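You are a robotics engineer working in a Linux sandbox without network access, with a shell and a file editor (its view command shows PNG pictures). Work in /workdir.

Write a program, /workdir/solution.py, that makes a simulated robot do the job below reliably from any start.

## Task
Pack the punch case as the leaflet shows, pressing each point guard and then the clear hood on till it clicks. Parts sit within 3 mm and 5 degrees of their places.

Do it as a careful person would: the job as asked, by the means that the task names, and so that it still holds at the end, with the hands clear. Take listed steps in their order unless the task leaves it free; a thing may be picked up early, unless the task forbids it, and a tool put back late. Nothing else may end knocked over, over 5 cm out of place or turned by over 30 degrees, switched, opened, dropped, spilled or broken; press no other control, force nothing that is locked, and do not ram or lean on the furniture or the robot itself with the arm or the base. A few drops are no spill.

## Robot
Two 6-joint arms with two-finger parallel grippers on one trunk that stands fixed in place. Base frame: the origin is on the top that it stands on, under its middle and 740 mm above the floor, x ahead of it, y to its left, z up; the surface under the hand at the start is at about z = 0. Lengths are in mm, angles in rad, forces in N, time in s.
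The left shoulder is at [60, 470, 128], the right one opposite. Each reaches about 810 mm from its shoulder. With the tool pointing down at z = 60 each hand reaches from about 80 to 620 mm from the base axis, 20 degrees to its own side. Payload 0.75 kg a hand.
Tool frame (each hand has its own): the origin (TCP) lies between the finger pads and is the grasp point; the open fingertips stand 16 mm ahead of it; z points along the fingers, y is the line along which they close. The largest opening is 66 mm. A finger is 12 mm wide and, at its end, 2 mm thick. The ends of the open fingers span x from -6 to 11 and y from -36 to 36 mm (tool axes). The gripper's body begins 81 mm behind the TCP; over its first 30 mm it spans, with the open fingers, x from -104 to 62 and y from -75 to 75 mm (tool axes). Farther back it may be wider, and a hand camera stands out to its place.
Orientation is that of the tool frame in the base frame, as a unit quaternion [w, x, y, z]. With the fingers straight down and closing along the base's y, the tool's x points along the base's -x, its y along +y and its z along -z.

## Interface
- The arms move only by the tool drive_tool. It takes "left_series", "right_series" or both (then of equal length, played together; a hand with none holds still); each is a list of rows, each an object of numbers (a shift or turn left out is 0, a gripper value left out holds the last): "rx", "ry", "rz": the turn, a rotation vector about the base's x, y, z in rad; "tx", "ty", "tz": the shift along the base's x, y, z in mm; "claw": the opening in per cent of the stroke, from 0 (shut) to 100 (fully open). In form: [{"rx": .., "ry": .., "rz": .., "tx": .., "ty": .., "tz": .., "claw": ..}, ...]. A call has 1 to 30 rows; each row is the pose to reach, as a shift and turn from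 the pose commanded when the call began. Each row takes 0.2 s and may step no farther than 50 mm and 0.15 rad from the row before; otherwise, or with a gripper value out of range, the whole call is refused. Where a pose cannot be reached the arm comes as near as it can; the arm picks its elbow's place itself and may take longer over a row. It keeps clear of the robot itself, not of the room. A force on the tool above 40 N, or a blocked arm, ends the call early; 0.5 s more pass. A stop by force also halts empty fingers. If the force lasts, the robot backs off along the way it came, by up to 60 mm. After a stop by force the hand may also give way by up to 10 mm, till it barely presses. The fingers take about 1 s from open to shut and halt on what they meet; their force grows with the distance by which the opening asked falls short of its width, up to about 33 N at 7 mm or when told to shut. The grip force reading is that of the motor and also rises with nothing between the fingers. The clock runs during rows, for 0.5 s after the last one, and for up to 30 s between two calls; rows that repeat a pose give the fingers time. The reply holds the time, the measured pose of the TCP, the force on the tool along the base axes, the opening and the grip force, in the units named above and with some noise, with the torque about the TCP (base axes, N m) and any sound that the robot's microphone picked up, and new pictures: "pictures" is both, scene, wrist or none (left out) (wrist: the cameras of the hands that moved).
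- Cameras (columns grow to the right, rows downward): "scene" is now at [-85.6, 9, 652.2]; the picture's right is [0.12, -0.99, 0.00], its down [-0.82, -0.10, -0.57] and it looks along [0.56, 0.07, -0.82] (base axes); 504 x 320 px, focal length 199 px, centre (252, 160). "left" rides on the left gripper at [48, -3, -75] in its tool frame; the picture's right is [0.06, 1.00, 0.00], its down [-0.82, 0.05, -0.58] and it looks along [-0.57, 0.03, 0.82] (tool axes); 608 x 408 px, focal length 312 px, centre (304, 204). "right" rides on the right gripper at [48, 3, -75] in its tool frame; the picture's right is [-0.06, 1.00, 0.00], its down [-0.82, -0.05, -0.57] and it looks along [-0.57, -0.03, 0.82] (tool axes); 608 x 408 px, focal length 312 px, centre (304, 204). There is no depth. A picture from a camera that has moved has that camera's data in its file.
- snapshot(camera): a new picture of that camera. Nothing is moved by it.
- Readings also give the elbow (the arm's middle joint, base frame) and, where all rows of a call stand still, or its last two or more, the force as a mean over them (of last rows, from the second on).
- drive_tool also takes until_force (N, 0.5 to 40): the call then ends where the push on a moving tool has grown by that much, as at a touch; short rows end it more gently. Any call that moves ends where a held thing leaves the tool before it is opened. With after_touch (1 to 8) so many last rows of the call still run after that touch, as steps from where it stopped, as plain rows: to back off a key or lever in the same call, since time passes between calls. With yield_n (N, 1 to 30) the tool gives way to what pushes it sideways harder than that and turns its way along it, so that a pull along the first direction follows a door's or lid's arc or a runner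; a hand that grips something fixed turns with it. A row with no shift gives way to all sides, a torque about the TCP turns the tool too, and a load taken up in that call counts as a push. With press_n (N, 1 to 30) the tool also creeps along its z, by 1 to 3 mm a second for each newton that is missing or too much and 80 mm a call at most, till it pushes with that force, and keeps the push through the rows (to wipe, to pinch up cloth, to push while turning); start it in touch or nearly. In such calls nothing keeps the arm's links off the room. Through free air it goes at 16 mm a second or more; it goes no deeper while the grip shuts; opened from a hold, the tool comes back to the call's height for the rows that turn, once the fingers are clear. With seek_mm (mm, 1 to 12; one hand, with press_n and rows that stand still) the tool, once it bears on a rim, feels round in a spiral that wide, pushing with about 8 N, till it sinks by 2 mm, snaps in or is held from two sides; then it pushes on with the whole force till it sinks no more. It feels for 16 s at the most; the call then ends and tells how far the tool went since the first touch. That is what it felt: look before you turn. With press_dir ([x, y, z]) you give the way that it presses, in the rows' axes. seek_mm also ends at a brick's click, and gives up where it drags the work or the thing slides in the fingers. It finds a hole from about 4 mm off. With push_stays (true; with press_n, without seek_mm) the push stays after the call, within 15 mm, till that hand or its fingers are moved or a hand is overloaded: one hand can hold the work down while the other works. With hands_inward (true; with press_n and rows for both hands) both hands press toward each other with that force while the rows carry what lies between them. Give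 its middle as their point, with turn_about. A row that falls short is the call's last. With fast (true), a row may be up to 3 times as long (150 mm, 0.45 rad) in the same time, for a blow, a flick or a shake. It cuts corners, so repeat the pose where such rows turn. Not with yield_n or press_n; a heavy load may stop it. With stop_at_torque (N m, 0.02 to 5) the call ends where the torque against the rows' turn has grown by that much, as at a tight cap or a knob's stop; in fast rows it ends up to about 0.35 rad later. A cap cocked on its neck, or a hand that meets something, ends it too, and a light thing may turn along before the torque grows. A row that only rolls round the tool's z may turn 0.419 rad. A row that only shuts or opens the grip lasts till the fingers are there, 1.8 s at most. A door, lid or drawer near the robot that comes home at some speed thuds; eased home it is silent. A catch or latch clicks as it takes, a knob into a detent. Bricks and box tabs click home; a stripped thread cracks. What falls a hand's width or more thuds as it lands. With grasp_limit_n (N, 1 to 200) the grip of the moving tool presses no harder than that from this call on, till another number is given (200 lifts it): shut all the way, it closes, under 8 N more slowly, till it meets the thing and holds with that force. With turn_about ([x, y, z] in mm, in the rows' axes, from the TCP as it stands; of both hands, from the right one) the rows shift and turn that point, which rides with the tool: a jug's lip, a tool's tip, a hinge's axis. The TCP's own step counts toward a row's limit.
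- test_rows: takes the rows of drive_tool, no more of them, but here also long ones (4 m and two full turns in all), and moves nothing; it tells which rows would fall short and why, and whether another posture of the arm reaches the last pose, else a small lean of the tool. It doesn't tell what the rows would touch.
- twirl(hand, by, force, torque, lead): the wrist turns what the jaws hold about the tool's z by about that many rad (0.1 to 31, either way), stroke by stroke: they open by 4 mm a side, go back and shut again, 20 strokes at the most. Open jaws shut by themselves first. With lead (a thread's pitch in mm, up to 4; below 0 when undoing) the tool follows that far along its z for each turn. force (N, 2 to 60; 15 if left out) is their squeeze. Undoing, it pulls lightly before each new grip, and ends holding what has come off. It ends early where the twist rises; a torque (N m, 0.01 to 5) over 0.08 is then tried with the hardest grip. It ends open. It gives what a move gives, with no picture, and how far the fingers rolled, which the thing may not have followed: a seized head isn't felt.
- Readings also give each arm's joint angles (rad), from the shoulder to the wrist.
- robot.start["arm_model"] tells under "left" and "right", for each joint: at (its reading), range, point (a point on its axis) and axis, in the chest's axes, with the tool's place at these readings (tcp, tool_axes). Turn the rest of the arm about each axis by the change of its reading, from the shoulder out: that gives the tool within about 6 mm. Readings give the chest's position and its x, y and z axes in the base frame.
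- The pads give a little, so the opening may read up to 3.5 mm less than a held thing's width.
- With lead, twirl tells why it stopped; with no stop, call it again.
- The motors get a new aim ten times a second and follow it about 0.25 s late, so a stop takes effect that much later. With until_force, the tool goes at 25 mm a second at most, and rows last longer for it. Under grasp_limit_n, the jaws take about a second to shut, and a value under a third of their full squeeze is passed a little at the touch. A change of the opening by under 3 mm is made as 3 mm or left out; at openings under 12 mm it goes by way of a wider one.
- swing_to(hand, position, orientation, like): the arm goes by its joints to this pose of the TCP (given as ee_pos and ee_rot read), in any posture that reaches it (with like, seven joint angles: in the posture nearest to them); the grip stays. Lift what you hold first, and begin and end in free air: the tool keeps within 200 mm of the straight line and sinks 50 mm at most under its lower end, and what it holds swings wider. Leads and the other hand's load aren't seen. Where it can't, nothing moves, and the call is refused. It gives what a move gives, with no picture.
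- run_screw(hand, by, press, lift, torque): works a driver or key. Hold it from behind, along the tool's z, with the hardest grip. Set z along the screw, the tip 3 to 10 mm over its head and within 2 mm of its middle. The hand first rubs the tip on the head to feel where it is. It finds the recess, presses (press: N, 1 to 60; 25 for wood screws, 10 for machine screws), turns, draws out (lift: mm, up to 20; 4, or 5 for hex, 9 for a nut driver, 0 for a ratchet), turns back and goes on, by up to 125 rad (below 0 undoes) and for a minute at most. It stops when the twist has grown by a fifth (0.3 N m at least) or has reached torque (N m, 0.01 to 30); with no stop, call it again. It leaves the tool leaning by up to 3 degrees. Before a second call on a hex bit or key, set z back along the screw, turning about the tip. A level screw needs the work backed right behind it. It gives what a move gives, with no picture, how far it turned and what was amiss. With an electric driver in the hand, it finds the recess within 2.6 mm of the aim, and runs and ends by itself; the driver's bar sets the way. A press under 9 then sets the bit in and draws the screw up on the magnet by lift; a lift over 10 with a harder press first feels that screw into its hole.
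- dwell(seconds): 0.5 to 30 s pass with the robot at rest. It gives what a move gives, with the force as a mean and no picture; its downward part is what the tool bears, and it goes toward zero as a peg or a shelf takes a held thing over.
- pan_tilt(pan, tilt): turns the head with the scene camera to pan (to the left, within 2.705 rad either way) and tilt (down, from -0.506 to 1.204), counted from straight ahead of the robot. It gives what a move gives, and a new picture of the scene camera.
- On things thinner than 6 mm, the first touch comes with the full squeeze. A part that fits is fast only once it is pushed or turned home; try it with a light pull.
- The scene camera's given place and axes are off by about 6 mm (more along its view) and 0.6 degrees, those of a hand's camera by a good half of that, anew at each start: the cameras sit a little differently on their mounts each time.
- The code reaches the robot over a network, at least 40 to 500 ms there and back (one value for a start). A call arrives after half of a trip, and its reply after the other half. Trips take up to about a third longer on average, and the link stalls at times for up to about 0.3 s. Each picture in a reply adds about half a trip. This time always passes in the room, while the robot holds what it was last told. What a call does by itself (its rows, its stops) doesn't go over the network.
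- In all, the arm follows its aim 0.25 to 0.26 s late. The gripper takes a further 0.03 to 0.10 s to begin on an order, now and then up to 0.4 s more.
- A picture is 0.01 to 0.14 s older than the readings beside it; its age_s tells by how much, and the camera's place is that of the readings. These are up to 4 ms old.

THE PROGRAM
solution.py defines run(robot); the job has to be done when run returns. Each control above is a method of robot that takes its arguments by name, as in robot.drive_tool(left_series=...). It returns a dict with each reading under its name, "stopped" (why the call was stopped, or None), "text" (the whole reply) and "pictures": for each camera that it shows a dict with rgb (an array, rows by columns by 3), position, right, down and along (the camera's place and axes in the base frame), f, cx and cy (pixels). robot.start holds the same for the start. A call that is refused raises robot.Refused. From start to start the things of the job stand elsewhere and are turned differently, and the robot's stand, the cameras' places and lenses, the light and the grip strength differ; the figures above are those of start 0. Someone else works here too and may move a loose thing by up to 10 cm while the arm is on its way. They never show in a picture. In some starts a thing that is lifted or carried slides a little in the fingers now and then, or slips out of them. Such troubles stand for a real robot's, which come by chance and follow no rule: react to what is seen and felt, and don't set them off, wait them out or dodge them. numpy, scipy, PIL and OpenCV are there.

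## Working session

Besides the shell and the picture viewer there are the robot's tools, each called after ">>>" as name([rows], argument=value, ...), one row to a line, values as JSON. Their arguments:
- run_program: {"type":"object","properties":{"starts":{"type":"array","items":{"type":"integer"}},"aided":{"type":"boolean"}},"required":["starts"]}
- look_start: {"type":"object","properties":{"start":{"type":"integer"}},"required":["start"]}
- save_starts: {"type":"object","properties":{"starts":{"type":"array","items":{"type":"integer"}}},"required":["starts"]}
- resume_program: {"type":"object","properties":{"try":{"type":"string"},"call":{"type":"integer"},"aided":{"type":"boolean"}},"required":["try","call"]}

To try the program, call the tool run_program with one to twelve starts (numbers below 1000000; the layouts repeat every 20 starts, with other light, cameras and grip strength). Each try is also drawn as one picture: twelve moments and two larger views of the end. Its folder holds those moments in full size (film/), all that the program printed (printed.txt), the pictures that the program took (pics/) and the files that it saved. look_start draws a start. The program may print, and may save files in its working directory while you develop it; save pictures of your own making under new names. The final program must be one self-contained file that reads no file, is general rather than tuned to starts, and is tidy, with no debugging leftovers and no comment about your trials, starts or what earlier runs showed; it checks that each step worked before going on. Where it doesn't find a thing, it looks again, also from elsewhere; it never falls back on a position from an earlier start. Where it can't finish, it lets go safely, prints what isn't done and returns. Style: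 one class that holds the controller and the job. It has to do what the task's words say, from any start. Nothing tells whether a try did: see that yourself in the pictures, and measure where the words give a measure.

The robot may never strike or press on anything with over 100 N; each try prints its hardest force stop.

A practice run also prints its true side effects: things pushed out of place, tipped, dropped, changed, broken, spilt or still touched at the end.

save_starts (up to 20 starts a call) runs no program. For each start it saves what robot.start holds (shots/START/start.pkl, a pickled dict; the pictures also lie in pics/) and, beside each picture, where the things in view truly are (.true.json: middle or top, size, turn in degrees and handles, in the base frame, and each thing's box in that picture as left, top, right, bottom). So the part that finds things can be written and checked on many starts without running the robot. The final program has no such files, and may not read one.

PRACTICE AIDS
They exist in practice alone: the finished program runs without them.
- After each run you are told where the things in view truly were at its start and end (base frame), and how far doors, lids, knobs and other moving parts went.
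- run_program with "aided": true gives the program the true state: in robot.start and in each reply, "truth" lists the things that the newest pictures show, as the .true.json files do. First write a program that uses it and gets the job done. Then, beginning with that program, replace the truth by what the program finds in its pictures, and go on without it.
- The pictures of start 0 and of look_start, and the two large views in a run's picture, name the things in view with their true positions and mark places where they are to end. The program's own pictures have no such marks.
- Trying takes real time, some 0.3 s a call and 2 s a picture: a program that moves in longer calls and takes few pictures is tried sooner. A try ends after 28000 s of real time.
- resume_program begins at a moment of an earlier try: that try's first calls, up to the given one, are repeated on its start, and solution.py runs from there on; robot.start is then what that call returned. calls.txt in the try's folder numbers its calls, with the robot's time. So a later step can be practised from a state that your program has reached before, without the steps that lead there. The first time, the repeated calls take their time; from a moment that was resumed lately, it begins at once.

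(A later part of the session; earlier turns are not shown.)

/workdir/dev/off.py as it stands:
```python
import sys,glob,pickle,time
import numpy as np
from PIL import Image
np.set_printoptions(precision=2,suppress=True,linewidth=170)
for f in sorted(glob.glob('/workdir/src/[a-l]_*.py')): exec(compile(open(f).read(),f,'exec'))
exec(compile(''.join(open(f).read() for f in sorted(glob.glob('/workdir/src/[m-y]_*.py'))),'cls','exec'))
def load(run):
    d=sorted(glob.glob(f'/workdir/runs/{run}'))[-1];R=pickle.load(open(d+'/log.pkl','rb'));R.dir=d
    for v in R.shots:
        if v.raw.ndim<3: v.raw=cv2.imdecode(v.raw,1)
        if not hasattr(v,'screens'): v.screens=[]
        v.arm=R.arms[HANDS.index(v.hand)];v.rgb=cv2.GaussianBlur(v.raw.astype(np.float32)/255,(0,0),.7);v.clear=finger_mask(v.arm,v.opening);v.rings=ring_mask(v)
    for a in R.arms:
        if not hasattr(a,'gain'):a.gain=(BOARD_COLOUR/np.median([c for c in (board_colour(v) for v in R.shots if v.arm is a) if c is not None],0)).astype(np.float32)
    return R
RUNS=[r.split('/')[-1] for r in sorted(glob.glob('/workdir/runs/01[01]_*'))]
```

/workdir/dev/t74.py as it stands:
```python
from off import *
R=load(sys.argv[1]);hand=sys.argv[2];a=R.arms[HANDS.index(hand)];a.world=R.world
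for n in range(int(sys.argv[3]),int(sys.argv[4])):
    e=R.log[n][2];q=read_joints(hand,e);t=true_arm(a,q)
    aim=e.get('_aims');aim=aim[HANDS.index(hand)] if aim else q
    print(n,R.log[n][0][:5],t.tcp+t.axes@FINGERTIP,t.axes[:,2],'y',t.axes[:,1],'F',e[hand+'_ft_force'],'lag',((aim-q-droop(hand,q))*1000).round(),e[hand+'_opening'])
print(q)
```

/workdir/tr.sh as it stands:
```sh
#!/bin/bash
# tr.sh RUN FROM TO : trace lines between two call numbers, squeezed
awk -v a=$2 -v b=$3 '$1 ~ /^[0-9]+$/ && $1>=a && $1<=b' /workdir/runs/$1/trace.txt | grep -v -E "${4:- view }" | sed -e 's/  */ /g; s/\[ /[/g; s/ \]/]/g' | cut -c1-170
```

>>> run_program(starts=[20,21,22,23,25,27,28,29,31,32,33,37])

```text
start 20: the program ran to its end; ended at 2134 s after 598 calls; force stops 0; side effects: none; picture: runs/030_start20/film.png
truly, at the start (base frame, mm): small order punch middle [264.0, 167.0, 48.0], turned -90.0 degrees; small order punch middle [316.0, 215.0, 48.0], turned -90.0 degrees; medium order punch middle [264.0, 263.0, 48.0], turned -90.0 degrees; medium order punch middle [316.0, 167.0, 48.0], turned -90.0 degrees; large order punch middle [407.0, 166.0, 47.0], turned 115.0 degrees; large order punch middle [393.0, 242.0, 47.0], turned -75.0 degrees; silica gel canister middle [463.0, -103.0, 20.0], turned -157.0 degrees; red point guard middle [192.0, 88.0, 19.0], turned -177.0 degrees; red point guard middle [154.0, -38.0, 7.0], turned 150.0 degrees; yellow point guard middle [162.0, -142.0, 8.0], turned -9.0 degrees; yellow point guard middle [398.0, -166.0, 20.0], turned -96.0 degrees; green point guard middle [324.0, -263.0, 24.0], turned -16.0 degrees; green point guard middle [328.0, -179.0, 24.0], turned 23.0 degrees; clear case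 hood middle [395.0, 10.0, 53.0], turned -90.0 degrees; case foot middle [290.0, 10.0, 27.0], turned -90.0 degrees; punch case board middle [310.0, 10.0, 11.0], turned -90.0 degrees
truly, at the end (base frame, mm): small order punch middle [290.0, 97.0, 55.0], turned -117.0 degrees; small order punch middle [290.0, 68.0, 55.0], turned -78.0 degrees; medium order punch middle [290.0, 10.0, 55.0], turned -133.0 degrees; medium order punch middle [290.0, 39.0, 55.0], turned -97.0 degrees; large order punch middle [290.0, -18.0, 55.0], turned 97.0 degrees; silica gel canister middle [289.0, -77.0, 44.0], turned -69.0 degrees; red point guard middle [290.0, 97.0, 83.0], turned -179.0 degrees; red point guard middle [290.0, 68.0, 83.0], turned 15.0 degrees; yellow point guard middle [290.0, 10.0, 83.0], turned -80.0 degrees; yellow point guard middle [290.0, 39.0, 83.0], turned 166.0 degrees; green point guard middle [290.0, -18.0, 83.0], turned 24.0 degrees; green point guard middle [290.0, -48.0, 83.0], turned 39.0 degrees; clear case hood middle [290.0, 10.0, 60.0], turned -90.0 degrees; cloth middle [226.0, -670.0, 21.0], its own corners [[136.0, -755.0, 10.0], [136.0, -649.0, 7.0], [304.0, -665.0, 1.0], [238.0, -773.0, 6.0]], 23% lying open
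the case is packed

start 21: the program ran to its end; ended at 2005 s after 564 calls; force stops 0; side effects: none; picture: runs/030_start21/film.png
truly, at the start (base frame, mm): small order punch middle [164.0, 167.0, 48.0], turned -90.0 degrees; small order punch middle [216.0, 215.0, 48.0], turned -90.0 degrees; medium order punch middle [164.0, 263.0, 48.0], turned -90.0 degrees; medium order punch middle [216.0, 167.0, 48.0], turned -90.0 degrees; large order punch middle [338.0, 183.0, 47.0], turned -39.0 degrees; large order punch middle [231.0, 292.0, 47.0], turned -93.0 degrees; silica gel canister middle [335.0, -147.0, 36.0], turned -65.0 degrees; red point guard middle [129.0, 138.0, 19.0], turned 15.0 degrees; red point guard middle [93.0, -342.0, 7.0], turned -101.0 degrees; yellow point guard middle [99.0, -210.0, 20.0], turned 152.0 degrees; yellow point guard middle [217.0, -164.0, 20.0], turned 17.0 degrees; green point guard middle [249.0, -272.0, 24.0], turned 18.0 degrees; green point guard middle [286.0, -125.0, 24.0], turned 107.0 degrees; clear case hood middle [295.0, 10.0, 53.0], turned -90.0 degrees; punch case leaflet middle [468.0, -7.0, 133.0], turned -90.0 degrees; case foot middle [190.0, 10.0, 27.0], turned -90.0 degrees
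truly, at the end (base frame, mm): small order punch middle [190.0, 98.0, 55.0], turned -80.0 degrees; small order punch middle [190.0, 69.0, 55.0], turned -89.0 degrees; medium order punch middle [190.0, 11.0, 55.0], turned -101.0 degrees; medium order punch middle [190.0, 40.0, 55.0], turned -101.0 degrees; large order punch middle [190.0, -19.0, 55.0], turned -68.0 degrees; silica gel canister middle [190.0, -77.0, 44.0], turned -11.0 degrees; red point guard middle [190.0, 98.0, 83.0], turned 138.0 degrees; red point guard middle [190.0, 69.0, 83.0], turned 116.0 degrees; yellow point guard middle [190.0, 40.0, 83.0], turned -70.0 degrees; yellow point guard middle [190.0, 11.0, 83.0], turned -69.0 degrees; green point guard middle [190.0, -19.0, 83.0], turned 44.0 degrees; green point guard middle [190.0, -47.0, 83.0], turned 121.0 degrees; clear case hood middle [190.0, 11.0, 60.0], turned -90.0 degrees; cloth middle [126.0, -670.0, 21.0], its own corners [[36.0, -755.0, 10.0], [36.0, -649.0, 7.0], [204.0, -665.0, 1.0], [138.0, -773.0, 6.0]], 23% lying open
the case is packed

start 22: the program ran to its end; ended at 5817 s after 1394 calls; force stops 1, the hardest at 40 N; side effects: none; picture: runs/030_start22/film.png
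truly, at the start (base frame, mm): small order punch middle [264.0, 167.0, 48.0], turned -90.0 degrees; small order punch middle [316.0, 215.0, 48.0], turned -90.0 degrees; medium order punch middle [264.0, 263.0, 48.0], turned -90.0 degrees; medium order punch middle [316.0, 167.0, 48.0], turned -90.0 degrees; large order punch middle [406.0, 221.0, 47.0], turned 109.0 degrees; large order punch middle [375.0, 285.0, 47.0], turned -121.0 degrees; silica gel canister middle [429.0, -177.0, 36.0], turned 142.0 degrees; red point guard middle [252.0, -297.0, 7.0], turned -55.0 degrees; red point guard middle [195.0, -177.0, 19.0], turned -167.0 degrees; yellow point guard middle [207.0, 73.0, 20.0], turned -78.0 degrees; yellow point guard middle [357.0, -201.0, 20.0], turned 136.0 degrees; green point guard middle [362.0, -255.0, 24.0], turned -56.0 degrees; green point guard middle [344.0, -61.0, 24.0], turned -105.0 degrees; clear case hood middle [395.0, 10.0, 53.0], turned -90.0 degrees; case foot middle [290.0, 10.0, 27.0], turned -90.0 degrees; punch case board middle [310.0, 10.0, 11.0], turned -90.0 degrees
truly, at the end (base frame, mm): small order punch middle [290.0, 68.0, 55.0], turned -117.0 degrees; small order punch middle [290.0, 98.0, 55.0], turned -78.0 degrees; medium order punch middle [290.0, 11.0, 55.0], turned -112.0 degrees; medium order punch middle [290.0, 39.0, 55.0], turned -104.0 degrees; large order punch middle [290.0, -48.0, 55.0], turned 69.0 degrees; large order punch middle [290.0, -19.0, 55.0], turned -164.0 degrees; silica gel canister middle [429.0, -177.0, 36.0], turned 142.0 degrees; red point guard middle [252.0, -297.0, 7.0], turned -55.0 degrees; red point guard middle [290.0, 98.0, 83.0], turned -158.0 degrees; yellow point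 guard middle [205.0, 73.0, 20.0], turned -148.0 degrees; yellow point guard middle [218.0, -173.0, 20.0], turned -135.0 degrees; green point guard middle [120.0, -111.0, 12.0], turned 113.0 degrees; green point guard middle [344.0, -61.0, 24.0], turned -105.0 degrees; clear case hood middle [395.0, 10.0, 53.0], turned -90.0 degrees; cloth middle [226.0, -670.0, 21.0], its own corners [[136.0, -755.0, 10.0], [136.0, -649.0, 7.0], [304.0, -665.0, 1.0], [238.0, -773.0, 6.0]], 23% lying open
setback: stopped in row 4 (right hand): the force on the tool passed its limit at 40 N (the readings are from after the stop); the commanded pose is now the measured one
setback: the red guard is not in its place
setback: the red guard is not in its place
setback: the red guard is not in its place
setback: the red guard is not in its place
setback: the red guard is not in its place
setback: the red guard is not in its place
not done: red guard, yellow guard, yellow guard, green guard, green guard, canister, hood

start 23: the program ran to its end; ended at 2352 s after 698 calls; force stops 0; side effects: none; picture: runs/030_start23/film.png
truly, at the start (base frame, mm): small order punch middle [264.0, 217.0, 48.0], turned -90.0 degrees; small order punch middle [316.0, 265.0, 48.0], turned -90.0 degrees; medium order punch middle [264.0, 313.0, 48.0], turned -90.0 degrees; medium order punch middle [316.0, 217.0, 48.0], turned -90.0 degrees; large order punch middle [375.0, 214.0, 47.0], turned -51.0 degrees; large order punch middle [358.0, 331.0, 47.0], turned 100.0 degrees; silica gel canister middle [463.0, -76.0, 20.0], turned 108.0 degrees; red point guard middle [235.0, -29.0, 19.0], turned -124.0 degrees; yellow point guard middle [208.0, -239.0, 8.0], turned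 0.0 degrees; yellow point guard middle [458.0, 84.0, 8.0], turned -67.0 degrees; green point guard middle [412.0, -247.0, 10.0], turned 1.0 degrees; green point guard middle [431.0, -132.0, 24.0], turned 48.0 degrees; clear case hood middle [395.0, 60.0, 53.0], turned -90.0 degrees; case foot middle [290.0, 60.0, 27.0], turned -90.0 degrees; punch case board middle [310.0, 60.0, 11.0], turned -90.0 degrees; punch case leaflet middle [575.0, 60.0, 133.0], turned -90.0 degrees
truly, at the end (base frame, mm): small order punch middle [290.0, 148.0, 55.0], turned -117.0 degrees; small order punch middle [290.0, 119.0, 55.0], turned -79.0 degrees; medium order punch middle [290.0, 61.0, 55.0], turned -113.0 degrees; medium order punch middle [290.0, 90.0, 55.0], turned -112.0 degrees; large order punch middle [290.0, 32.0, 55.0], turned -41.0 degrees; silica gel canister middle [290.0, -26.0, 44.0], turned -107.0 degrees; red point guard middle [290.0, 119.0, 83.0], turned 124.0 degrees; red point guard middle [290.0, 148.0, 83.0], turned 48.0 degrees; yellow point guard middle [290.0, 90.0, 83.0], turned -94.0 degrees; yellow point guard middle [290.0, 61.0, 83.0], turned -47.0 degrees; green point guard middle [290.0, 2.0, 83.0], turned -168.0 degrees; green point guard middle [290.0, 32.0, 83.0], turned 106.0 degrees; clear case hood middle [290.0, 61.0, 60.0], turned 90.0 degrees; cloth middle [226.0, -620.0, 21.0], its own corners [[136.0, -705.0, 10.0], [136.0, -599.0, 7.0], [304.0, -615.0, 1.0], [238.0, -723.0, 6.0]], 23% lying open
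setback: no yellow guard is to be seen
the case is packed

start 25: the program ran to its end; ended at 2425 s after 669 calls; force stops 0; side effects: none; picture: runs/030_start25/film.png
truly, at the start (base frame, mm): small order punch middle [264.0, 167.0, 48.0], turned -90.0 degrees; small order punch middle [316.0, 215.0, 48.0], turned -90.0 degrees; medium order punch middle [264.0, 263.0, 48.0], turned -90.0 degrees; medium order punch middle [316.0, 167.0, 48.0], turned -90.0 degrees; large order punch middle [264.0, 215.0, 48.0], turned -90.0 degrees; large order punch middle [272.0, 345.0, 10.0], turned 178.0 degrees; silica gel canister middle [463.0, -195.0, 20.0], turned 23.0 degrees; yellow point guard middle [154.0, -39.0, 8.0], turned -37.0 degrees; yellow point guard middle [323.0, -184.0, 20.0], turned 164.0 degrees; green point guard middle [337.0, -298.0, 10.0], turned 174.0 degrees; green point guard middle [280.0, -212.0, 24.0], turned -17.0 degrees; clear case hood middle [412.0, 34.0, 38.0], turned 94.0 degrees; case foot middle [290.0, 10.0, 27.0], turned -90.0 degrees; punch case board middle [310.0, 10.0, 11.0], turned -90.0 degrees; punch case leaflet middle [575.0, 10.0, 133.0], turned -90.0 degrees
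truly, at the end (base frame, mm): small order punch middle [290.0, 98.0, 55.0], turned -71.0 degrees; small order punch middle [290.0, 69.0, 55.0], turned -72.0 degrees; medium order punch middle [290.0, 10.0, 55.0], turned -108.0 degrees; medium order punch middle [290.0, 40.0, 55.0], turned -98.0 degrees; large order punch middle [290.0, -18.0, 55.0], turned -108.0 degrees; silica gel canister middle [290.0, -76.0, 44.0], turned 124.0 degrees; red point guard middle [290.0, 98.0, 83.0], turned 160.0 degrees; red point guard middle [290.0, 69.0, 83.0], turned -22.0 degrees; yellow point guard middle [290.0, 10.0, 83.0], turned -91.0 degrees; yellow point guard middle [290.0, 40.0, 83.0], turned -170.0 degrees; green point guard middle [289.0, -47.0, 83.0], turned -36.0 degrees; green point guard middle [290.0, -18.0, 83.0], turned 6.0 degrees; clear case hood middle [290.0, 11.0, 60.0], turned 90.0 degrees; cloth middle [226.0, -670.0, 21.0], its own corners [[136.0, -755.0, 10.0], [136.0, -649.0, 7.0], [304.0, -665.0, 1.0], [238.0, -773.0, 6.0]], 23% lying open
setback: the red guard is not where it was
the case is packed

start 27: the program ran to its end; ended at 3866 s after 1023 calls; force stops 0; side effects: none; picture: runs/030_start27/film.png
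truly, at the start (base frame, mm): small order punch middle [264.0, 167.0, 48.0], turned -90.0 degrees; small order punch middle [316.0, 215.0, 48.0], turned -90.0 degrees; medium order punch middle [264.0, 263.0, 48.0], turned -90.0 degrees; medium order punch middle [316.0, 167.0, 48.0], turned -90.0 degrees; large order punch middle [352.0, 213.0, 47.0], turned 127.0 degrees; large order punch middle [317.0, 346.0, 10.0], turned -179.0 degrees; silica gel canister middle [424.0, -63.0, 36.0], turned -109.0 degrees; red point guard middle [155.0, 54.0, 7.0], turned -165.0 degrees; red point guard middle [186.0, -258.0, 19.0], turned 120.0 degrees; yellow point guard middle [237.0, -183.0, 20.0], turned -150.0 degrees; yellow point guard middle [469.0, -113.0, 8.0], turned 8.0 degrees; green point guard middle [300.0, -250.0, 24.0], turned -90.0 degrees; green point guard middle [355.0, -52.0, 24.0], turned 43.0 degrees; clear case hood middle [423.0, 128.0, 38.0], turned -98.0 degrees; case foot middle [290.0, 10.0, 27.0], turned -90.0 degrees; punch case board middle [310.0, 10.0, 11.0], turned -90.0 degrees
truly, at the end (base frame, mm): small order punch middle [290.0, 98.0, 55.0], turned -118.0 degrees; small order punch middle [290.0, 69.0, 55.0], turned -129.0 degrees; medium order punch middle [290.0, 11.0, 55.0], turned -111.0 degrees; medium order punch middle [290.0, 40.0, 55.0], turned -97.0 degrees; large order punch middle [290.0, -18.0, 55.0], turned 97.0 degrees; silica gel canister middle [290.0, -77.0, 44.0], turned -93.0 degrees; red point guard middle [290.0, 98.0, 83.0], turned 148.0 degrees; red point guard middle [290.0, 69.0, 83.0], turned 94.0 degrees; yellow point guard middle [290.0, 40.0, 83.0], turned -44.0 degrees; yellow point guard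 middle [290.0, 11.0, 83.0], turned 179.0 degrees; green point guard middle [290.0, -18.0, 83.0], turned -91.0 degrees; green point guard middle [290.0, -47.0, 83.0], turned 83.0 degrees; clear case hood middle [290.0, 11.0, 60.0], turned -90.0 degrees; cloth middle [226.0, -670.0, 21.0], its own corners [[136.0, -755.0, 10.0], [136.0, -649.0, 7.0], [304.0, -665.0, 1.0], [238.0, -773.0, 6.0]], 23% lying open
setback: the red guard is not where it was
setback: no room to take the hood by its ends
setback: the hood is not in its place
setback: no room to take the hood by its ends
setback: the hood is not to be seen
setback: no room to take the hood by its ends
setback: no room to take the hood by its ends
the case is packed

start 28: the program ran to its end; ended at 2498 s after 764 calls; force stops 0; side effects: none; picture: runs/030_start28/film.png
truly, at the start (base frame, mm): small order punch middle [264.0, 167.0, 48.0], turned -90.0 degrees; small order punch middle [316.0, 215.0, 48.0], turned -90.0 degrees; medium order punch middle [264.0, 263.0, 48.0], turned -90.0 degrees; medium order punch middle [316.0, 167.0, 48.0], turned -90.0 degrees; large order punch middle [377.0, 197.0, 47.0], turned 74.0 degrees; large order punch middle [269.0, 341.0, 10.0], turned -178.0 degrees; silica gel canister middle [436.0, 143.0, 36.0], turned -97.0 degrees; red point guard middle [162.0, -143.0, 7.0], turned 44.0 degrees; red point guard middle [188.0, -28.0, 19.0], turned 119.0 degrees; yellow point guard middle [221.0, 17.0, 20.0], turned -145.0 degrees; yellow point guard middle [346.0, -49.0, 20.0], turned -109.0 degrees; green point guard middle [383.0, -233.0, 24.0], turned 77.0 degrees; green point guard middle [293.0, -207.0, 24.0], turned 105.0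 degrees; clear case hood middle [395.0, 10.0, 53.0], turned -90.0 degrees; case foot middle [290.0, 10.0, 27.0], turned -90.0 degrees; punch case board middle [310.0, 10.0, 11.0], turned -90.0 degrees
truly, at the end (base frame, mm): small order punch middle [290.0, 69.0, 55.0], turned -118.0 degrees; small order punch middle [290.0, 97.0, 55.0], turned -79.0 degrees; medium order punch middle [290.0, 10.0, 55.0], turned -98.0 degrees; medium order punch middle [290.0, 39.0, 55.0], turned -95.0 degrees; silica gel canister middle [290.0, -76.0, 44.0], turned -112.0 degrees; red point guard middle [290.0, 69.0, 83.0], turned 98.0 degrees; red point guard middle [290.0, 97.0, 83.0], turned 143.0 degrees; yellow point guard middle [290.0, 39.0, 83.0], turned -84.0 degrees; yellow point guard middle [290.0, 10.0, 83.0], turned -120.0 degrees; green point guard middle [290.0, -48.0, 83.0], turned 104.0 degrees; green point guard middle [290.0, -19.0, 83.0], turned -154.0 degrees; clear case hood middle [290.0, 10.0, 60.0], turned -90.0 degrees; cloth middle [226.0, -670.0, 21.0], its own corners [[136.0, -755.0, 10.0], [136.0, -649.0, 7.0], [304.0, -665.0, 1.0], [238.0, -773.0, 6.0]], 23% lying open
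setback: the green guard is not where it was
the case is packed

start 29: the program ran to its end; ended at 2307 s after 680 calls; force stops 0; side effects: none; picture: runs/030_start29/film.png
truly, at the start (base frame, mm): small order punch middle [164.0, 167.0, 48.0], turned -90.0 degrees; small order punch middle [216.0, 215.0, 48.0], turned -90.0 degrees; medium order punch middle [164.0, 263.0, 48.0], turned -90.0 degrees; medium order punch middle [216.0, 167.0, 48.0], turned -90.0 degrees; large order punch middle [164.0, 215.0, 48.0], turned -90.0 degrees; large order punch middle [223.0, 292.0, 47.0], turned 135.0 degrees; silica gel canister middle [192.0, -202.0, 36.0], turned -122.0 degrees; red point guard middle [108.0, -156.0, 19.0], turned 75.0 degrees; red point guard middle [84.0, 38.0, 19.0], turned 85.0 degrees; yellow point guard middle [136.0, -19.0, 20.0], turned 7.0 degrees; yellow point guard middle [370.0, -125.0, 13.0], turned 23.0 degrees; green point guard middle [158.0, -148.0, 24.0], turned -15.0 degrees; green point guard middle [254.0, -125.0, 24.0], turned 70.0 degrees; clear case hood middle [279.0, 88.0, 38.0], turned -92.0 degrees; punch case leaflet middle [475.0, 10.0, 133.0], turned -90.0 degrees; case foot middle [190.0, 10.0, 27.0], turned -90.0 degrees
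truly, at the end (base frame, mm): small order punch middle [190.0, 98.0, 55.0], turned -80.0 degrees; small order punch middle [190.0, 69.0, 55.0], turned 100.0 degrees; medium order punch middle [189.0, 11.0, 55.0], turned -89.0 degrees; medium order punch middle [190.0, 40.0, 55.0], turned 20.0 degrees; large order punch middle [189.0, -48.0, 55.0], turned -93.0 degrees; large order punch middle [189.0, -19.0, 55.0], turned 116.0 degrees; silica gel canister middle [190.0, -76.0, 44.0], turned -110.0 degrees; red point guard middle [190.0, 98.0, 83.0], turned 149.0 degrees; red point guard middle [190.0, 69.0, 83.0], turned 87.0 degrees; yellow point guard middle [190.0, 40.0, 83.0], turned -68.0 degrees; yellow point guard middle [189.0, 11.0, 83.0], turned 75.0 degrees; green point guard middle [189.0, -19.0, 83.0], turned -15.0 degrees; green point guard middle [189.0, -48.0, 83.0], turned 79.0 degrees; clear case hood middle [190.0, 10.0, 60.0], turned -90.0 degrees; cloth middle [126.0, -670.0, 21.0], its own corners [[36.0, -755.0, 10.0], [36.0, -649.0, 7.0], [204.0, -665.0, 1.0], [138.0, -773.0, 6.0]], 23% lying open
the case is packed

start 31: the program ran to its end; ended at 2712 s after 801 calls; force stops 0; side effects: none; picture: runs/030_start31/film.png
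truly, at the start (base frame, mm): small order punch middle [264.0, 167.0, 48.0], turned -90.0 degrees; small order punch middle [316.0, 215.0, 48.0], turned -90.0 degrees; medium order punch middle [264.0, 263.0, 48.0], turned -90.0 degrees; medium order punch middle [316.0, 167.0, 48.0], turned -90.0 degrees; large order punch middle [439.0, 178.0, 47.0], turned -80.0 degrees; large order punch middle [267.0, 351.0, 10.0], turned -180.0 degrees; silica gel canister middle [424.0, -129.0, 36.0], turned -143.0 degrees; red point guard middle [207.0, 77.0, 19.0], turned 168.0 degrees; red point guard middle [157.0, -267.0, 7.0], turned -148.0 degrees; yellow point guard middle [235.0, -41.0, 20.0], turned 161.0 degrees; yellow point guard middle [400.0, -19.0, 20.0], turned -139.0 degrees; green point guard middle [456.0, -282.0, 10.0], turned -113.0 degrees; green point guard middle [306.0, -200.0, 24.0], turned -178.0 degrees; clear case hood middle [377.0, 117.0, 38.0], turned -91.0 degrees; case foot middle [290.0, 10.0, 27.0], turned -90.0 degrees; punch case board middle [310.0, 10.0, 11.0], turned -90.0 degrees
truly, at the end (base frame, mm): small order punch middle [289.0, 98.0, 55.0], turned -108.0 degrees; small order punch middle [290.0, 69.0, 55.0], turned -138.0 degrees; medium order punch middle [289.0, 10.0, 55.0], turned -132.0 degrees; medium order punch middle [289.0, 39.0, 55.0], turned 33.0 degrees; large order punch middle [290.0, -48.0, 55.0], turned 30.0 degrees; large order punch middle [290.0, -18.0, 55.0], turned -87.0 degrees; silica gel canister middle [289.0, -77.0, 44.0], turned -111.0 degrees; red point guard middle [289.0, 98.0, 83.0], turned -168.0 degrees; red point guard middle [290.0, 69.0, 83.0], turned -175.0 degrees; yellow point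 guard middle [289.0, 10.0, 83.0], turned -105.0 degrees; yellow point guard middle [289.0, 39.0, 83.0], turned -95.0 degrees; green point guard middle [290.0, -48.0, 83.0], turned -73.0 degrees; green point guard middle [290.0, -18.0, 83.0], turned -164.0 degrees; clear case hood middle [290.0, 11.0, 60.0], turned -90.0 degrees; cloth middle [226.0, -670.0, 21.0], its own corners [[136.0, -755.0, 10.0], [136.0, -649.0, 7.0], [304.0, -665.0, 1.0], [238.0, -773.0, 6.0]], 23% lying open
setback: the green guard is not where it was
setback: no green guard is to be seen
the case is packed

start 32: the program ran to its end; ended at 2465 s after 763 calls; force stops 0; side effects: none; picture: runs/030_start32/film.png
truly, at the start (base frame, mm): small order punch middle [164.0, 117.0, 48.0], turned -90.0 degrees; small order punch middle [216.0, 165.0, 48.0], turned -90.0 degrees; medium order punch middle [164.0, 213.0, 48.0], turned -90.0 degrees; medium order punch middle [216.0, 117.0, 48.0], turned -90.0 degrees; large order punch middle [251.0, 125.0, 47.0], turned -90.0 degrees; large order punch middle [200.0, 242.0, 47.0], turned -166.0 degrees; silica gel canister middle [293.0, -207.0, 36.0], turned -75.0 degrees; red point guard middle [61.0, -204.0, 7.0], turned 91.0 degrees; red point guard middle [39.0, -274.0, 7.0], turned -31.0 degrees; yellow point guard middle [55.0, -115.0, 8.0], turned 55.0 degrees; yellow point guard middle [288.0, -252.0, 20.0], turned -148.0 degrees; green point guard middle [301.0, -294.0, 24.0], turned -2.0 degrees; green point guard middle [183.0, -218.0, 24.0], turned -4.0 degrees; clear case hood middle [295.0, -40.0, 53.0], turned -90.0 degrees; punch case leaflet middle [457.0, -73.0, 133.0], turned -92.0 degrees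; case foot middle [190.0, -40.0, 27.0], turned -90.0 degrees
truly, at the end (base frame, mm): small order punch middle [190.0, 47.0, 55.0], turned -80.0 degrees; small order punch middle [190.0, 17.0, 55.0], turned -89.0 degrees; medium order punch middle [190.0, -11.0, 55.0], turned -169.0 degrees; silica gel canister middle [190.0, -128.0, 44.0], turned -46.0 degrees; red point guard middle [190.0, 17.0, 83.0], turned -119.0 degrees; red point guard middle [190.0, 47.0, 83.0], turned -125.0 degrees; yellow point guard middle [190.0, -41.0, 83.0], turned -57.0 degrees; yellow point guard middle [190.0, -11.0, 83.0], turned -69.0 degrees; green point guard middle [190.0, -70.0, 83.0], turned 39.0 degrees; green point guard middle [190.0, -99.0, 83.0], turned -5.0 degrees; clear case hood middle [190.0, -40.0, 60.0], turned -90.0 degrees; cloth middle [126.0, -720.0, 21.0], its own corners [[36.0, -805.0, 10.0], [36.0, -699.0, 7.0], [204.0, -715.0, 1.0], [138.0, -823.0, 6.0]], 23% lying open
the case is packed

start 33: the program ran to its end; ended at 6202 s after 1419 calls; force stops 3, the hardest at 45 N; side effects: none; picture: runs/030_start33/film.png
truly, at the start (base frame, mm): small order punch middle [164.0, 167.0, 48.0], turned -90.0 degrees; small order punch middle [216.0, 215.0, 48.0], turned -90.0 degrees; medium order punch middle [164.0, 263.0, 48.0], turned -90.0 degrees; medium order punch middle [216.0, 167.0, 48.0], turned -90.0 degrees; large order punch middle [269.0, 210.0, 47.0], turned 3.0 degrees; large order punch middle [243.0, 311.0, 35.0], turned -71.0 degrees; silica gel canister middle [180.0, -132.0, 36.0], turned 157.0 degrees; red point guard middle [60.0, 109.0, 7.0], turned -116.0 degrees; red point guard middle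 [100.0, -115.0, 19.0], turned 115.0 degrees; yellow point guard middle [121.0, -85.0, 20.0], turned 169.0 degrees; yellow point guard middle [258.0, -164.0, 20.0], turned -166.0 degrees; green point guard middle [254.0, -256.0, 24.0], turned -82.0 degrees; green point guard middle [353.0, -103.0, 12.0], turned 94.0 degrees; clear case hood middle [295.0, 10.0, 53.0], turned -90.0 degrees; punch case leaflet middle [476.0, 13.0, 133.0], turned -90.0 degrees; case foot middle [190.0, 10.0, 27.0], turned -90.0 degrees
truly, at the end (base frame, mm): small order punch middle [190.0, 68.0, 55.0], turned -70.0 degrees; medium order punch middle [190.0, 11.0, 55.0], turned -100.0 degrees; medium order punch middle [190.0, 40.0, 55.0], turned -100.0 degrees; large order punch middle [190.0, -19.0, 55.0], turned -16.0 degrees; large order punch middle [190.0, -48.0, 55.0], turned -102.0 degrees; silica gel canister middle [118.0, -191.0, 36.0], turned -26.0 degrees; red point guard middle [60.0, 109.0, 7.0], turned -116.0 degrees; red point guard middle [190.0, 97.0, 83.0], turned 137.0 degrees; yellow point guard middle [273.0, 351.0, 89.0], turned -170.0 degrees; yellow point guard middle [256.0, -164.0, 20.0], turned 177.0 degrees; green point guard middle [254.0, -256.0, 24.0], turned -81.0 degrees; green point guard middle [353.0, -103.0, 12.0], turned 94.0 degrees; clear case hood middle [313.0, 362.0, 41.0], turned -180.0 degrees; cloth middle [126.0, -670.0, 21.0], its own corners [[36.0, -755.0, 10.0], [36.0, -649.0, 7.0], [204.0, -665.0, 1.0], [138.0, -773.0, 6.0]], 23% lying open
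setback: the yellow guard is not where it was
setback: the red guard is not in its place
setback: the red guard is not in its place
setback: the red guard is not in its place
setback: the red guard is not in its place
setback: the red guard is not in its place
setback: stopped in row 30 (left hand): the force on the tool passed its limit at 44 N (the readings are from after the stop); the commanded pose is now the measured one
setback: stopped in row 9 (left hand): the force on the tool passed its limit at 45 N (the readings are from after the stop); the commanded pose is now the measured one
setback: stopped in row 23 (left hand): the force on the tool passed its limit at 41 N (the readings are from after the stop); the commanded pose is now the measured one
not done: red guard, yellow guard, yellow guard, green guard, green guard, canister, hood

start 37: the program ran to its end; ended at 2817 s after 814 calls; force stops 0; side effects: none; picture: runs/030_start37/film.png
truly, at the start (base frame, mm): small order punch middle [264.0, 117.0, 48.0], turned -90.0 degrees; small order punch middle [316.0, 165.0, 48.0], turned -90.0 degrees; medium order punch middle [264.0, 213.0, 48.0], turned -90.0 degrees; medium order punch middle [316.0, 117.0, 48.0], turned -90.0 degrees; large order punch middle [264.0, 165.0, 48.0], turned -90.0 degrees; large order punch middle [384.0, 235.0, 47.0], turned 93.0 degrees; silica gel canister middle [407.0, -246.0, 36.0], turned -176.0 degrees; red point guard middle [149.0, -263.0, 7.0], turned 79.0 degrees; red point guard middle [195.0, -65.0, 19.0], turned -87.0 degrees; yellow point guard middle [182.0, -185.0, 20.0], turned -150.0 degrees; yellow point guard middle [332.0, -250.0, 20.0], turned -105.0 degrees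; green point guard middle [348.0, -317.0, 24.0], turned -88.0 degrees; green point guard middle [452.0, -191.0, 12.0], turned 161.0 degrees; clear case hood middle [414.0, 36.0, 38.0], turned 94.0 degrees; case foot middle [290.0, -40.0, 27.0], turned -90.0 degrees; punch case board middle [310.0, -40.0, 11.0], turned -90.0 degrees
truly, at the end (base frame, mm): small order punch middle [290.0, 18.0, 55.0], turned -72.0 degrees; small order punch middle [290.0, 48.0, 55.0], turned -58.0 degrees; medium order punch middle [290.0, -40.0, 55.0], turned -107.0 degrees; medium order punch middle [290.0, -10.0, 55.0], turned -104.0 degrees; large order punch middle [290.0, -69.0, 55.0], turned 19.0 degrees; silica gel canister middle [290.0, -126.0, 44.0], turned -133.0 degrees; red point guard middle [290.0, 18.0, 83.0], turned -179.0 degrees; red point guard middle [290.0, 48.0, 83.0], turned -179.0 degrees; yellow point guard middle [290.0, -40.0, 83.0], turned -108.0 degrees; yellow point guard middle [290.0, -10.0, 83.0], turned -96.0 degrees; green point guard middle [290.0, -69.0, 83.0], turned -37.0 degrees; green point guard middle [289.0, -98.0, 83.0], turned 60.0 degrees; clear case hood middle [290.0, -40.0, 60.0], turned 90.0 degrees; cloth middle [226.0, -720.0, 21.0], its own corners [[136.0, -805.0, 10.0], [136.0, -699.0, 7.0], [304.0, -715.0, 1.0], [238.0, -823.0, 6.0]], 23% lying open
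setback: the hand is held off its place
setback: the hood is not to be seen
setback: the fingers did not close on the hood
the case is packed
```

```bash
cd /workdir; for s in 22 33; do echo "--- $s"; grep -E "SETBACK|===| IN [67] |real " runs/030_start$s/trace.txt | cut -c1-130 | tail -n +7 | head -42; done
```

```text
--- 22
200 === slot 6
227 IN 6 True [ 0.53 -0.01  1.22] tilt 0.3 sup 0.86/64
240 IN 6 True [ 0.3   0.62 -0.28] tilt 0.1 sup 0.90/60
240 === slot 7
249 SETBACK setback: stopped in row 4 (right hand): the force on the tool passed its limit at 40 N (the readings are from after th
280 IN 7 False [0. 0. 0.] tilt 0.0 sup 0.00/0
280 === slot 7
437 IN 7 False [-0.04 -0.08  0.99] tilt 0.0 sup 0.01/64
438 IN 7 False [-0.04 -0.04  1.35] tilt 0.0 sup 0.01/96
440 IN 7 False [-0.01 -0.07  1.3 ] tilt 0.0 sup 0.01/128
440 SETBACK setback: the red guard is not in its place ['advance', 'fill', 'check']
464 IN 7 False [0. 0. 0.] tilt 0.0 sup 0.00/0
464 === slot 7
621 IN 7 False [-0.02 -0.01 -0.17] tilt 0.0 sup 0.00/64
622 IN 7 False [-0.01 -0.   -0.18] tilt 0.0 sup 0.00/92
623 IN 7 False [-0.01  0.09  9.56] tilt 0.0 sup 0.01/128
623 SETBACK setback: the red guard is not in its place ['advance', 'fill', 'check']
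648 IN 7 False [0. 0. 0.] tilt 0.0 sup 0.00/0
648 === slot 7
823 IN 7 False [-0.   -0.01  4.1 ] tilt 0.0 sup 0.00/64
824 IN 7 False [-0.    0.04 -0.06] tilt 0.0 sup 0.00/96
826 IN 7 False [-0.56 -0.53  0.57] tilt 0.2 sup 0.05/128
826 SETBACK setback: the red guard is not in its place ['advance', 'fill', 'check']
854 IN 7 False [0. 0. 0.] tilt 0.0 sup 0.00/0
854 === slot 7
1008 IN 7 False [0.7  0.08 8.46] tilt 0.2 sup 0.06/60
1009 IN 7 False [0.71 0.09 8.54] tilt 0.2 sup 0.04/92
1010 IN 7 False [0.65 0.12 8.58] tilt 0.2 sup 0.03/124
1010 SETBACK setback: the red guard is not in its place ['advance', 'fill', 'check']
1038 IN 7 False [0. 0. 0.] tilt 0.0 sup 0.00/0
1038 === slot 7
1199 IN 7 False [ 0.03 -0.04 -0.16] tilt 0.0 sup 0.01/64
1200 IN 7 False [-0.7   0.14  8.64] tilt 0.2 sup 0.04/92
1202 IN 7 False [-0.63 -1.29  0.38] tilt 0.2 sup 0.04/115
1202 SETBACK setback: the red guard is not in its place ['advance', 'fill', 'check']
1230 IN 7 False [0. 0. 0.] tilt 0.0 sup 0.00/0
1230 === slot 7
1388 IN 7 False [-0.07  0.08 -0.14] tilt 0.0 sup 0.03/64
1389 IN 7 False [-0.2   0.01 -0.18] tilt 0.0 sup 0.02/96
1390 IN 7 False [-0.18  0.   -0.13] tilt 0.0 sup 0.02/122
1390 SETBACK setback: the red guard is not in its place ['advance', 'fill', 'check']
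1394 real 3878 cpu 984
--- 33
205 === slot 6
253 IN 6 True [-0.66  0.51  1.01] tilt 0.1 sup 0.88/59
265 IN 6 True [-0.13  0.22 -0.21] tilt 0.2 sup 0.86/59
265 === slot 7
270 SETBACK setback: the yellow guard is not where it was ['advance', 'fill', 'make_room', 'inspect']
300 IN 7 False [0. 0. 0.] tilt 0.0 sup 0.00/0
300 === slot 7
495 IN 7 False [-0.02  0.    4.86] tilt 0.0 sup 0.01/64
496 IN 7 False [0.54 0.59 0.98] tilt 0.1 sup 0.01/96
498 IN 7 False [0.36 0.39 5.49] tilt 0.1 sup 0.03/128
498 SETBACK setback: the red guard is not in its place ['advance', 'fill', 'check']
525 IN 7 False [0. 0. 0.] tilt 0.0 sup 0.00/0
525 === slot 7
702 IN 7 False [-0.02  0.    4.5 ] tilt 0.0 sup 0.02/64
704 IN 7 False [-0.03  0.    4.48] tilt 0.0 sup 0.01/96
706 IN 7 False [-0.02  0.04  4.11] tilt 0.0 sup 0.01/128
706 SETBACK setback: the red guard is not in its place ['advance', 'fill', 'check']
736 IN 7 False [0. 0. 0.] tilt 0.0 sup 0.00/0
736 === slot 7
922 IN 7 False [-0.08 -0.16  0.87] tilt 0.0 sup 0.05/64
924 IN 7 False [-0.09 -0.11  0.89] tilt 0.0 sup 0.03/96
926 IN 7 False [-0.08 -0.12  0.87] tilt 0.0 sup 0.03/128
926 SETBACK setback: the red guard is not in its place ['advance', 'fill', 'check']
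955 IN 7 False [0. 0. 0.] tilt 0.0 sup 0.00/0
955 === slot 7
1141 IN 7 False [-0.04  0.01 -1.86] tilt 0.1 sup 0.02/64
1143 IN 7 False [0.15 0.03 6.32] tilt 0.0 sup 0.01/96
1145 IN 7 False [0.17 0.03 6.57] tilt 0.0 sup 0.01/128
1145 SETBACK setback: the red guard is not in its place ['advance', 'fill', 'check']
1169 IN 7 False [0. 0. 0.] tilt 0.0 sup 0.00/0
1169 === slot 7
1357 IN 7 False [0.16 0.12 0.69] tilt 0.0 sup 0.04/64
1359 IN 7 False [1.08 0.99 1.42] tilt 0.5 sup 0.06/96
1361 IN 7 False [0.8  0.73 1.67] tilt 0.4 sup 0.03/128
1361 SETBACK setback: the red guard is not in its place ['advance', 'fill', 'check']
1389 IN 7 False [0. 0. 0.] tilt 0.0 sup 0.00/0
1389 === slot 7
1409 SETBACK setback: stopped in row 30 (left hand): the force on the tool passed its limit at 44 N (the readings are from after t
1411 SETBACK setback: stopped in row 9 (left hand): the force on the tool passed its limit at 45 N (the readings are from after th
1412 SETBACK setback: stopped in row 23 (left hand): the force on the tool passed its limit at 41 N (the readings are from after t
1419 real 4166 cpu 1167
```

```bash
cd /workdir; ./tr.sh 030_start22 240 440 ' view |settle|hold|grip|lower' | cut -c1-150 | head -50; cd dev; python3 t74.py 030_start22 right 243 252 | cut -c1-170
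```

```text
240 IN 6 True [0.3 0.62 -0.28] tilt 0.1 sup 0.90/60
240 === slot 7
242 inspected red guard [-37.89 -306.49 7.35] [-0.82 -0.57 -0.] 0.90 [0. 1.] [0. 2.16]
242 MOVE red guard right w14 lean 180 wd 23 ('via', array([-170., -120., 7.]), array([0.71, 0.71, 0.]))
249 STOPPED stopped in row 4 (right hand): the force on the tool passed its limit at 40 N (the readings are from after the stop); the commanded pose i
280 IN 7 False [0. 0. 0.] tilt 0.0 sup 0.00/0
280 IN 8 False [0. 0. 0.] tilt 0.0 sup 0.00/0
280 IN 9 False [0. 0. 0.] tilt 0.0 sup 0.00/0
280 IN 10 False [0. 0. 0.] tilt 0.0 sup 0.00/0
280 IN 11 False [0. 0. 0.] tilt 0.0 sup 0.00/0
280 IN 12 False [-0.26 0.12 -0.41] tilt 0.2 sup 0.31/17
280 stock leaflet [258. 86. 136.] [0.5 0. 0.9] 0.85
280 stock hood [106. -13. 53.] [0. 0. 1.] 0.59
280 stock yellow guard [-85. 62. 21.] [-0.5 0.9 0.] 0.95
280 stock green guard [72. -265. 23.] [0. -0. 1.] 0.92
280 stock red guard [-38. -306. 8.] [0.8 0.6 0.] 0.93
280 stock yellow guard [66. -212. 21.] [-0.4 0.9 0.] 0.94
280 stock canister [139. -187. 36.] [-0. 0. 1.] 0.84
280 stock green guard [54. -71. 24.] [0. 0. 1.] 0.82
280 === slot 7
283 inspected red guard [-38.04 -306.45 7.22] [-0.82 -0.57 -0.] 0.90 [-0.07 0.96] [2.66 1.48]
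283 MOVE red guard None
283 MOVE red guard None
283 MOVE red guard None
283 MOVE red guard None
286 inspected green guard [71.97 -264.64 22.99] [0. 0. 1.] 0.86 [0. -0.04] [0. 15.81]
309 inspected red guard [-37.88 -306.26 6.95] [-0.82 -0.57 -0.] 0.87 [-0.09 0.91] [1.32 1.57]
309 MOVE red guard None
309 MOVE red guard None
309 MOVE red guard None
309 MOVE red guard None
312 inspected yellow guard [65.64 -211.27 20.36] [0.44 -0.9 -0.] 0.94 [-0.13 0.5] [3.71 3.76]
334 inspected red guard [-37.94 -306.23 6.82] [-0.82 -0.58 -0.] 0.88 [-0.07 1.13] [2.39 1.63]
334 MOVE red guard None
334 MOVE red guard None
334 MOVE red guard None
334 MOVE red guard None
338 inspected yellow guard [-70.08 -180.51 20.21] [0.71 0.71 0.] 0.90 [0.68 -0.05] [4.8 4.37]
360 inspected red guard [-38.02 -306.23 6.87] [-0.82 -0.58 -0.] 0.88 [-0.07 1.11] [3.28 1.37]
360 MOVE red guard None
360 MOVE red guard None
360 MOVE red guard None
360 MOVE red guard None
364 inspected yellow guard [-70.84 -181.45 20.37] [0.7 0.72 0.] 0.91 [0.82 -0.07] [5.24 1.75]
387 inspected red guard [-38.02 -306.16 6.92] [-0.82 -0.58 -0.] 0.86 [-0.09 1.17] [1.59 1.72]
387 MOVE red guard None
387 MOVE red guard None
387 MOVE red guard None
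387 MOVE red guard None
391 inspected yellow guard [-69.61 -181.48 20.46] [-0.7 0.71 0.] 0.90 [0.81 -0.08] [5.81 5.23]
243 drive [ -20.1  -300.52   58.78] [-0.38  0.22 -0.9 ] y [-0.87  0.23  0.43] F [11.8, 7.6, -2.2] lag [ 0. 16.  4. -3. -2.  3.] 47.2
244 drive [ -37.02 -303.35   35.72] [-0.3   0.4  -0.87] y [0.68 0.73 0.11] F [12.7, 4.6, -4.0] lag [ 0. 13.  3. -2. -1.  1.] 47.2
245 drive [ -37.86 -304.42   32.99] [-0.28  0.42 -0.87] y [0.82 0.57 0.01] F [-1.2, -0.8, 1.0] lag [-0.  5. -4. -1.  2.  4.] 47.2
246 drive [ -40.51 -304.4    20.74] [-0.29  0.41 -0.86] y [ 0.82  0.57 -0.  ] F [1.4, 1.0, -4.1] lag [-1. -2. -7. -5.  5.  4.] 33.9
247 drive [ -38.56 -304.38    9.16] [-0.29  0.42 -0.86] y [0.82 0.58 0.01] F [-3.3, -5.9, 8.6] lag [ 2.  6. -0. -2. -8.  7.] 33.1
248 drive [ -38.19 -304.14    8.82] [-0.29  0.42 -0.86] y [0.81 0.58 0.01] F [-6.6, -8.9, 21.0] lag [  5.  23.  -1.  -4. -14.  21.] 32.4
249 drive [ -38.68 -304.41    8.89] [-0.29  0.43 -0.86] y [0.82 0.58 0.01] F [-2.2, -3.3, 4.0] lag [ 0. 13.  3. -2. -2.  0.] 33.5
250 drive [ -38.67 -304.45    9.  ] [-0.29  0.43 -0.86] y [0.82 0.58 0.02] F [-4.2, -2.1, 1.8] lag [ 0. 14.  3. -2. -2.  1.] 33.5
251 drive [ -41.75 -307.6     8.93] [-0.3   0.42 -0.86] y [0.8  0.6  0.01] F [-1.9, -5.7, 8.0] lag [  5.  14.   1.  12. -15.  13.] 42.9
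[0.31 0.07 2.38 0.62 0.99 0.78]
```

```bash
cd /workdir; ./tr.sh 030_start33 265 498 ' view |settle|hold|grip|lower|stock' | cut -c1-150 | head -24
```

```text
265 IN 6 True [-0.13 0.22 -0.21] tilt 0.2 sup 0.86/59
265 === slot 7
269 inspected red guard [-129.96 99.45 7.01] [0.9 -0.44 -0.] 0.80 [-0. 0.] [1.96 0.]
269 MOVE red guard None
269 MOVE red guard None
269 MOVE red guard None
269 MOVE red guard None
270 still yellow guard False 1 0.11/32
270 SETBACK setback: the yellow guard is not where it was ['advance', 'fill', 'make_room', 'inspect']
300 IN 7 False [0. 0. 0.] tilt 0.0 sup 0.00/0
300 IN 8 False [0. 0. 0.] tilt 0.0 sup 0.00/0
300 IN 9 False [0. 0. 0.] tilt 0.0 sup 0.00/0
300 IN 10 False [0. 0. 0.] tilt 0.0 sup 0.00/0
300 IN 11 False [0. 0. 0.] tilt 0.0 sup 0.00/0
300 IN 12 False [0.17 -0.17 5.87] tilt 0.1 sup 0.36/37
300 === slot 7
306 inspected red guard [-129.93 99.3 6.98] [-0.9 0.43 0.] 0.83 [0.13 0.] [1.66 0.]
306 MOVE red guard None
306 MOVE red guard None
306 MOVE red guard None
306 MOVE red guard None
314 inspected yellow guard [-63.05 -65.59 20.82] [-0.06 -1. -0.] 0.90 [-0.11 0.] [5.38 0.]
342 inspected red guard [-129.82 99.19 7.03] [-0.9 0.43 0.] 0.73 [0.12 0.] [4.49 0.]
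342 MOVE red guard None
```

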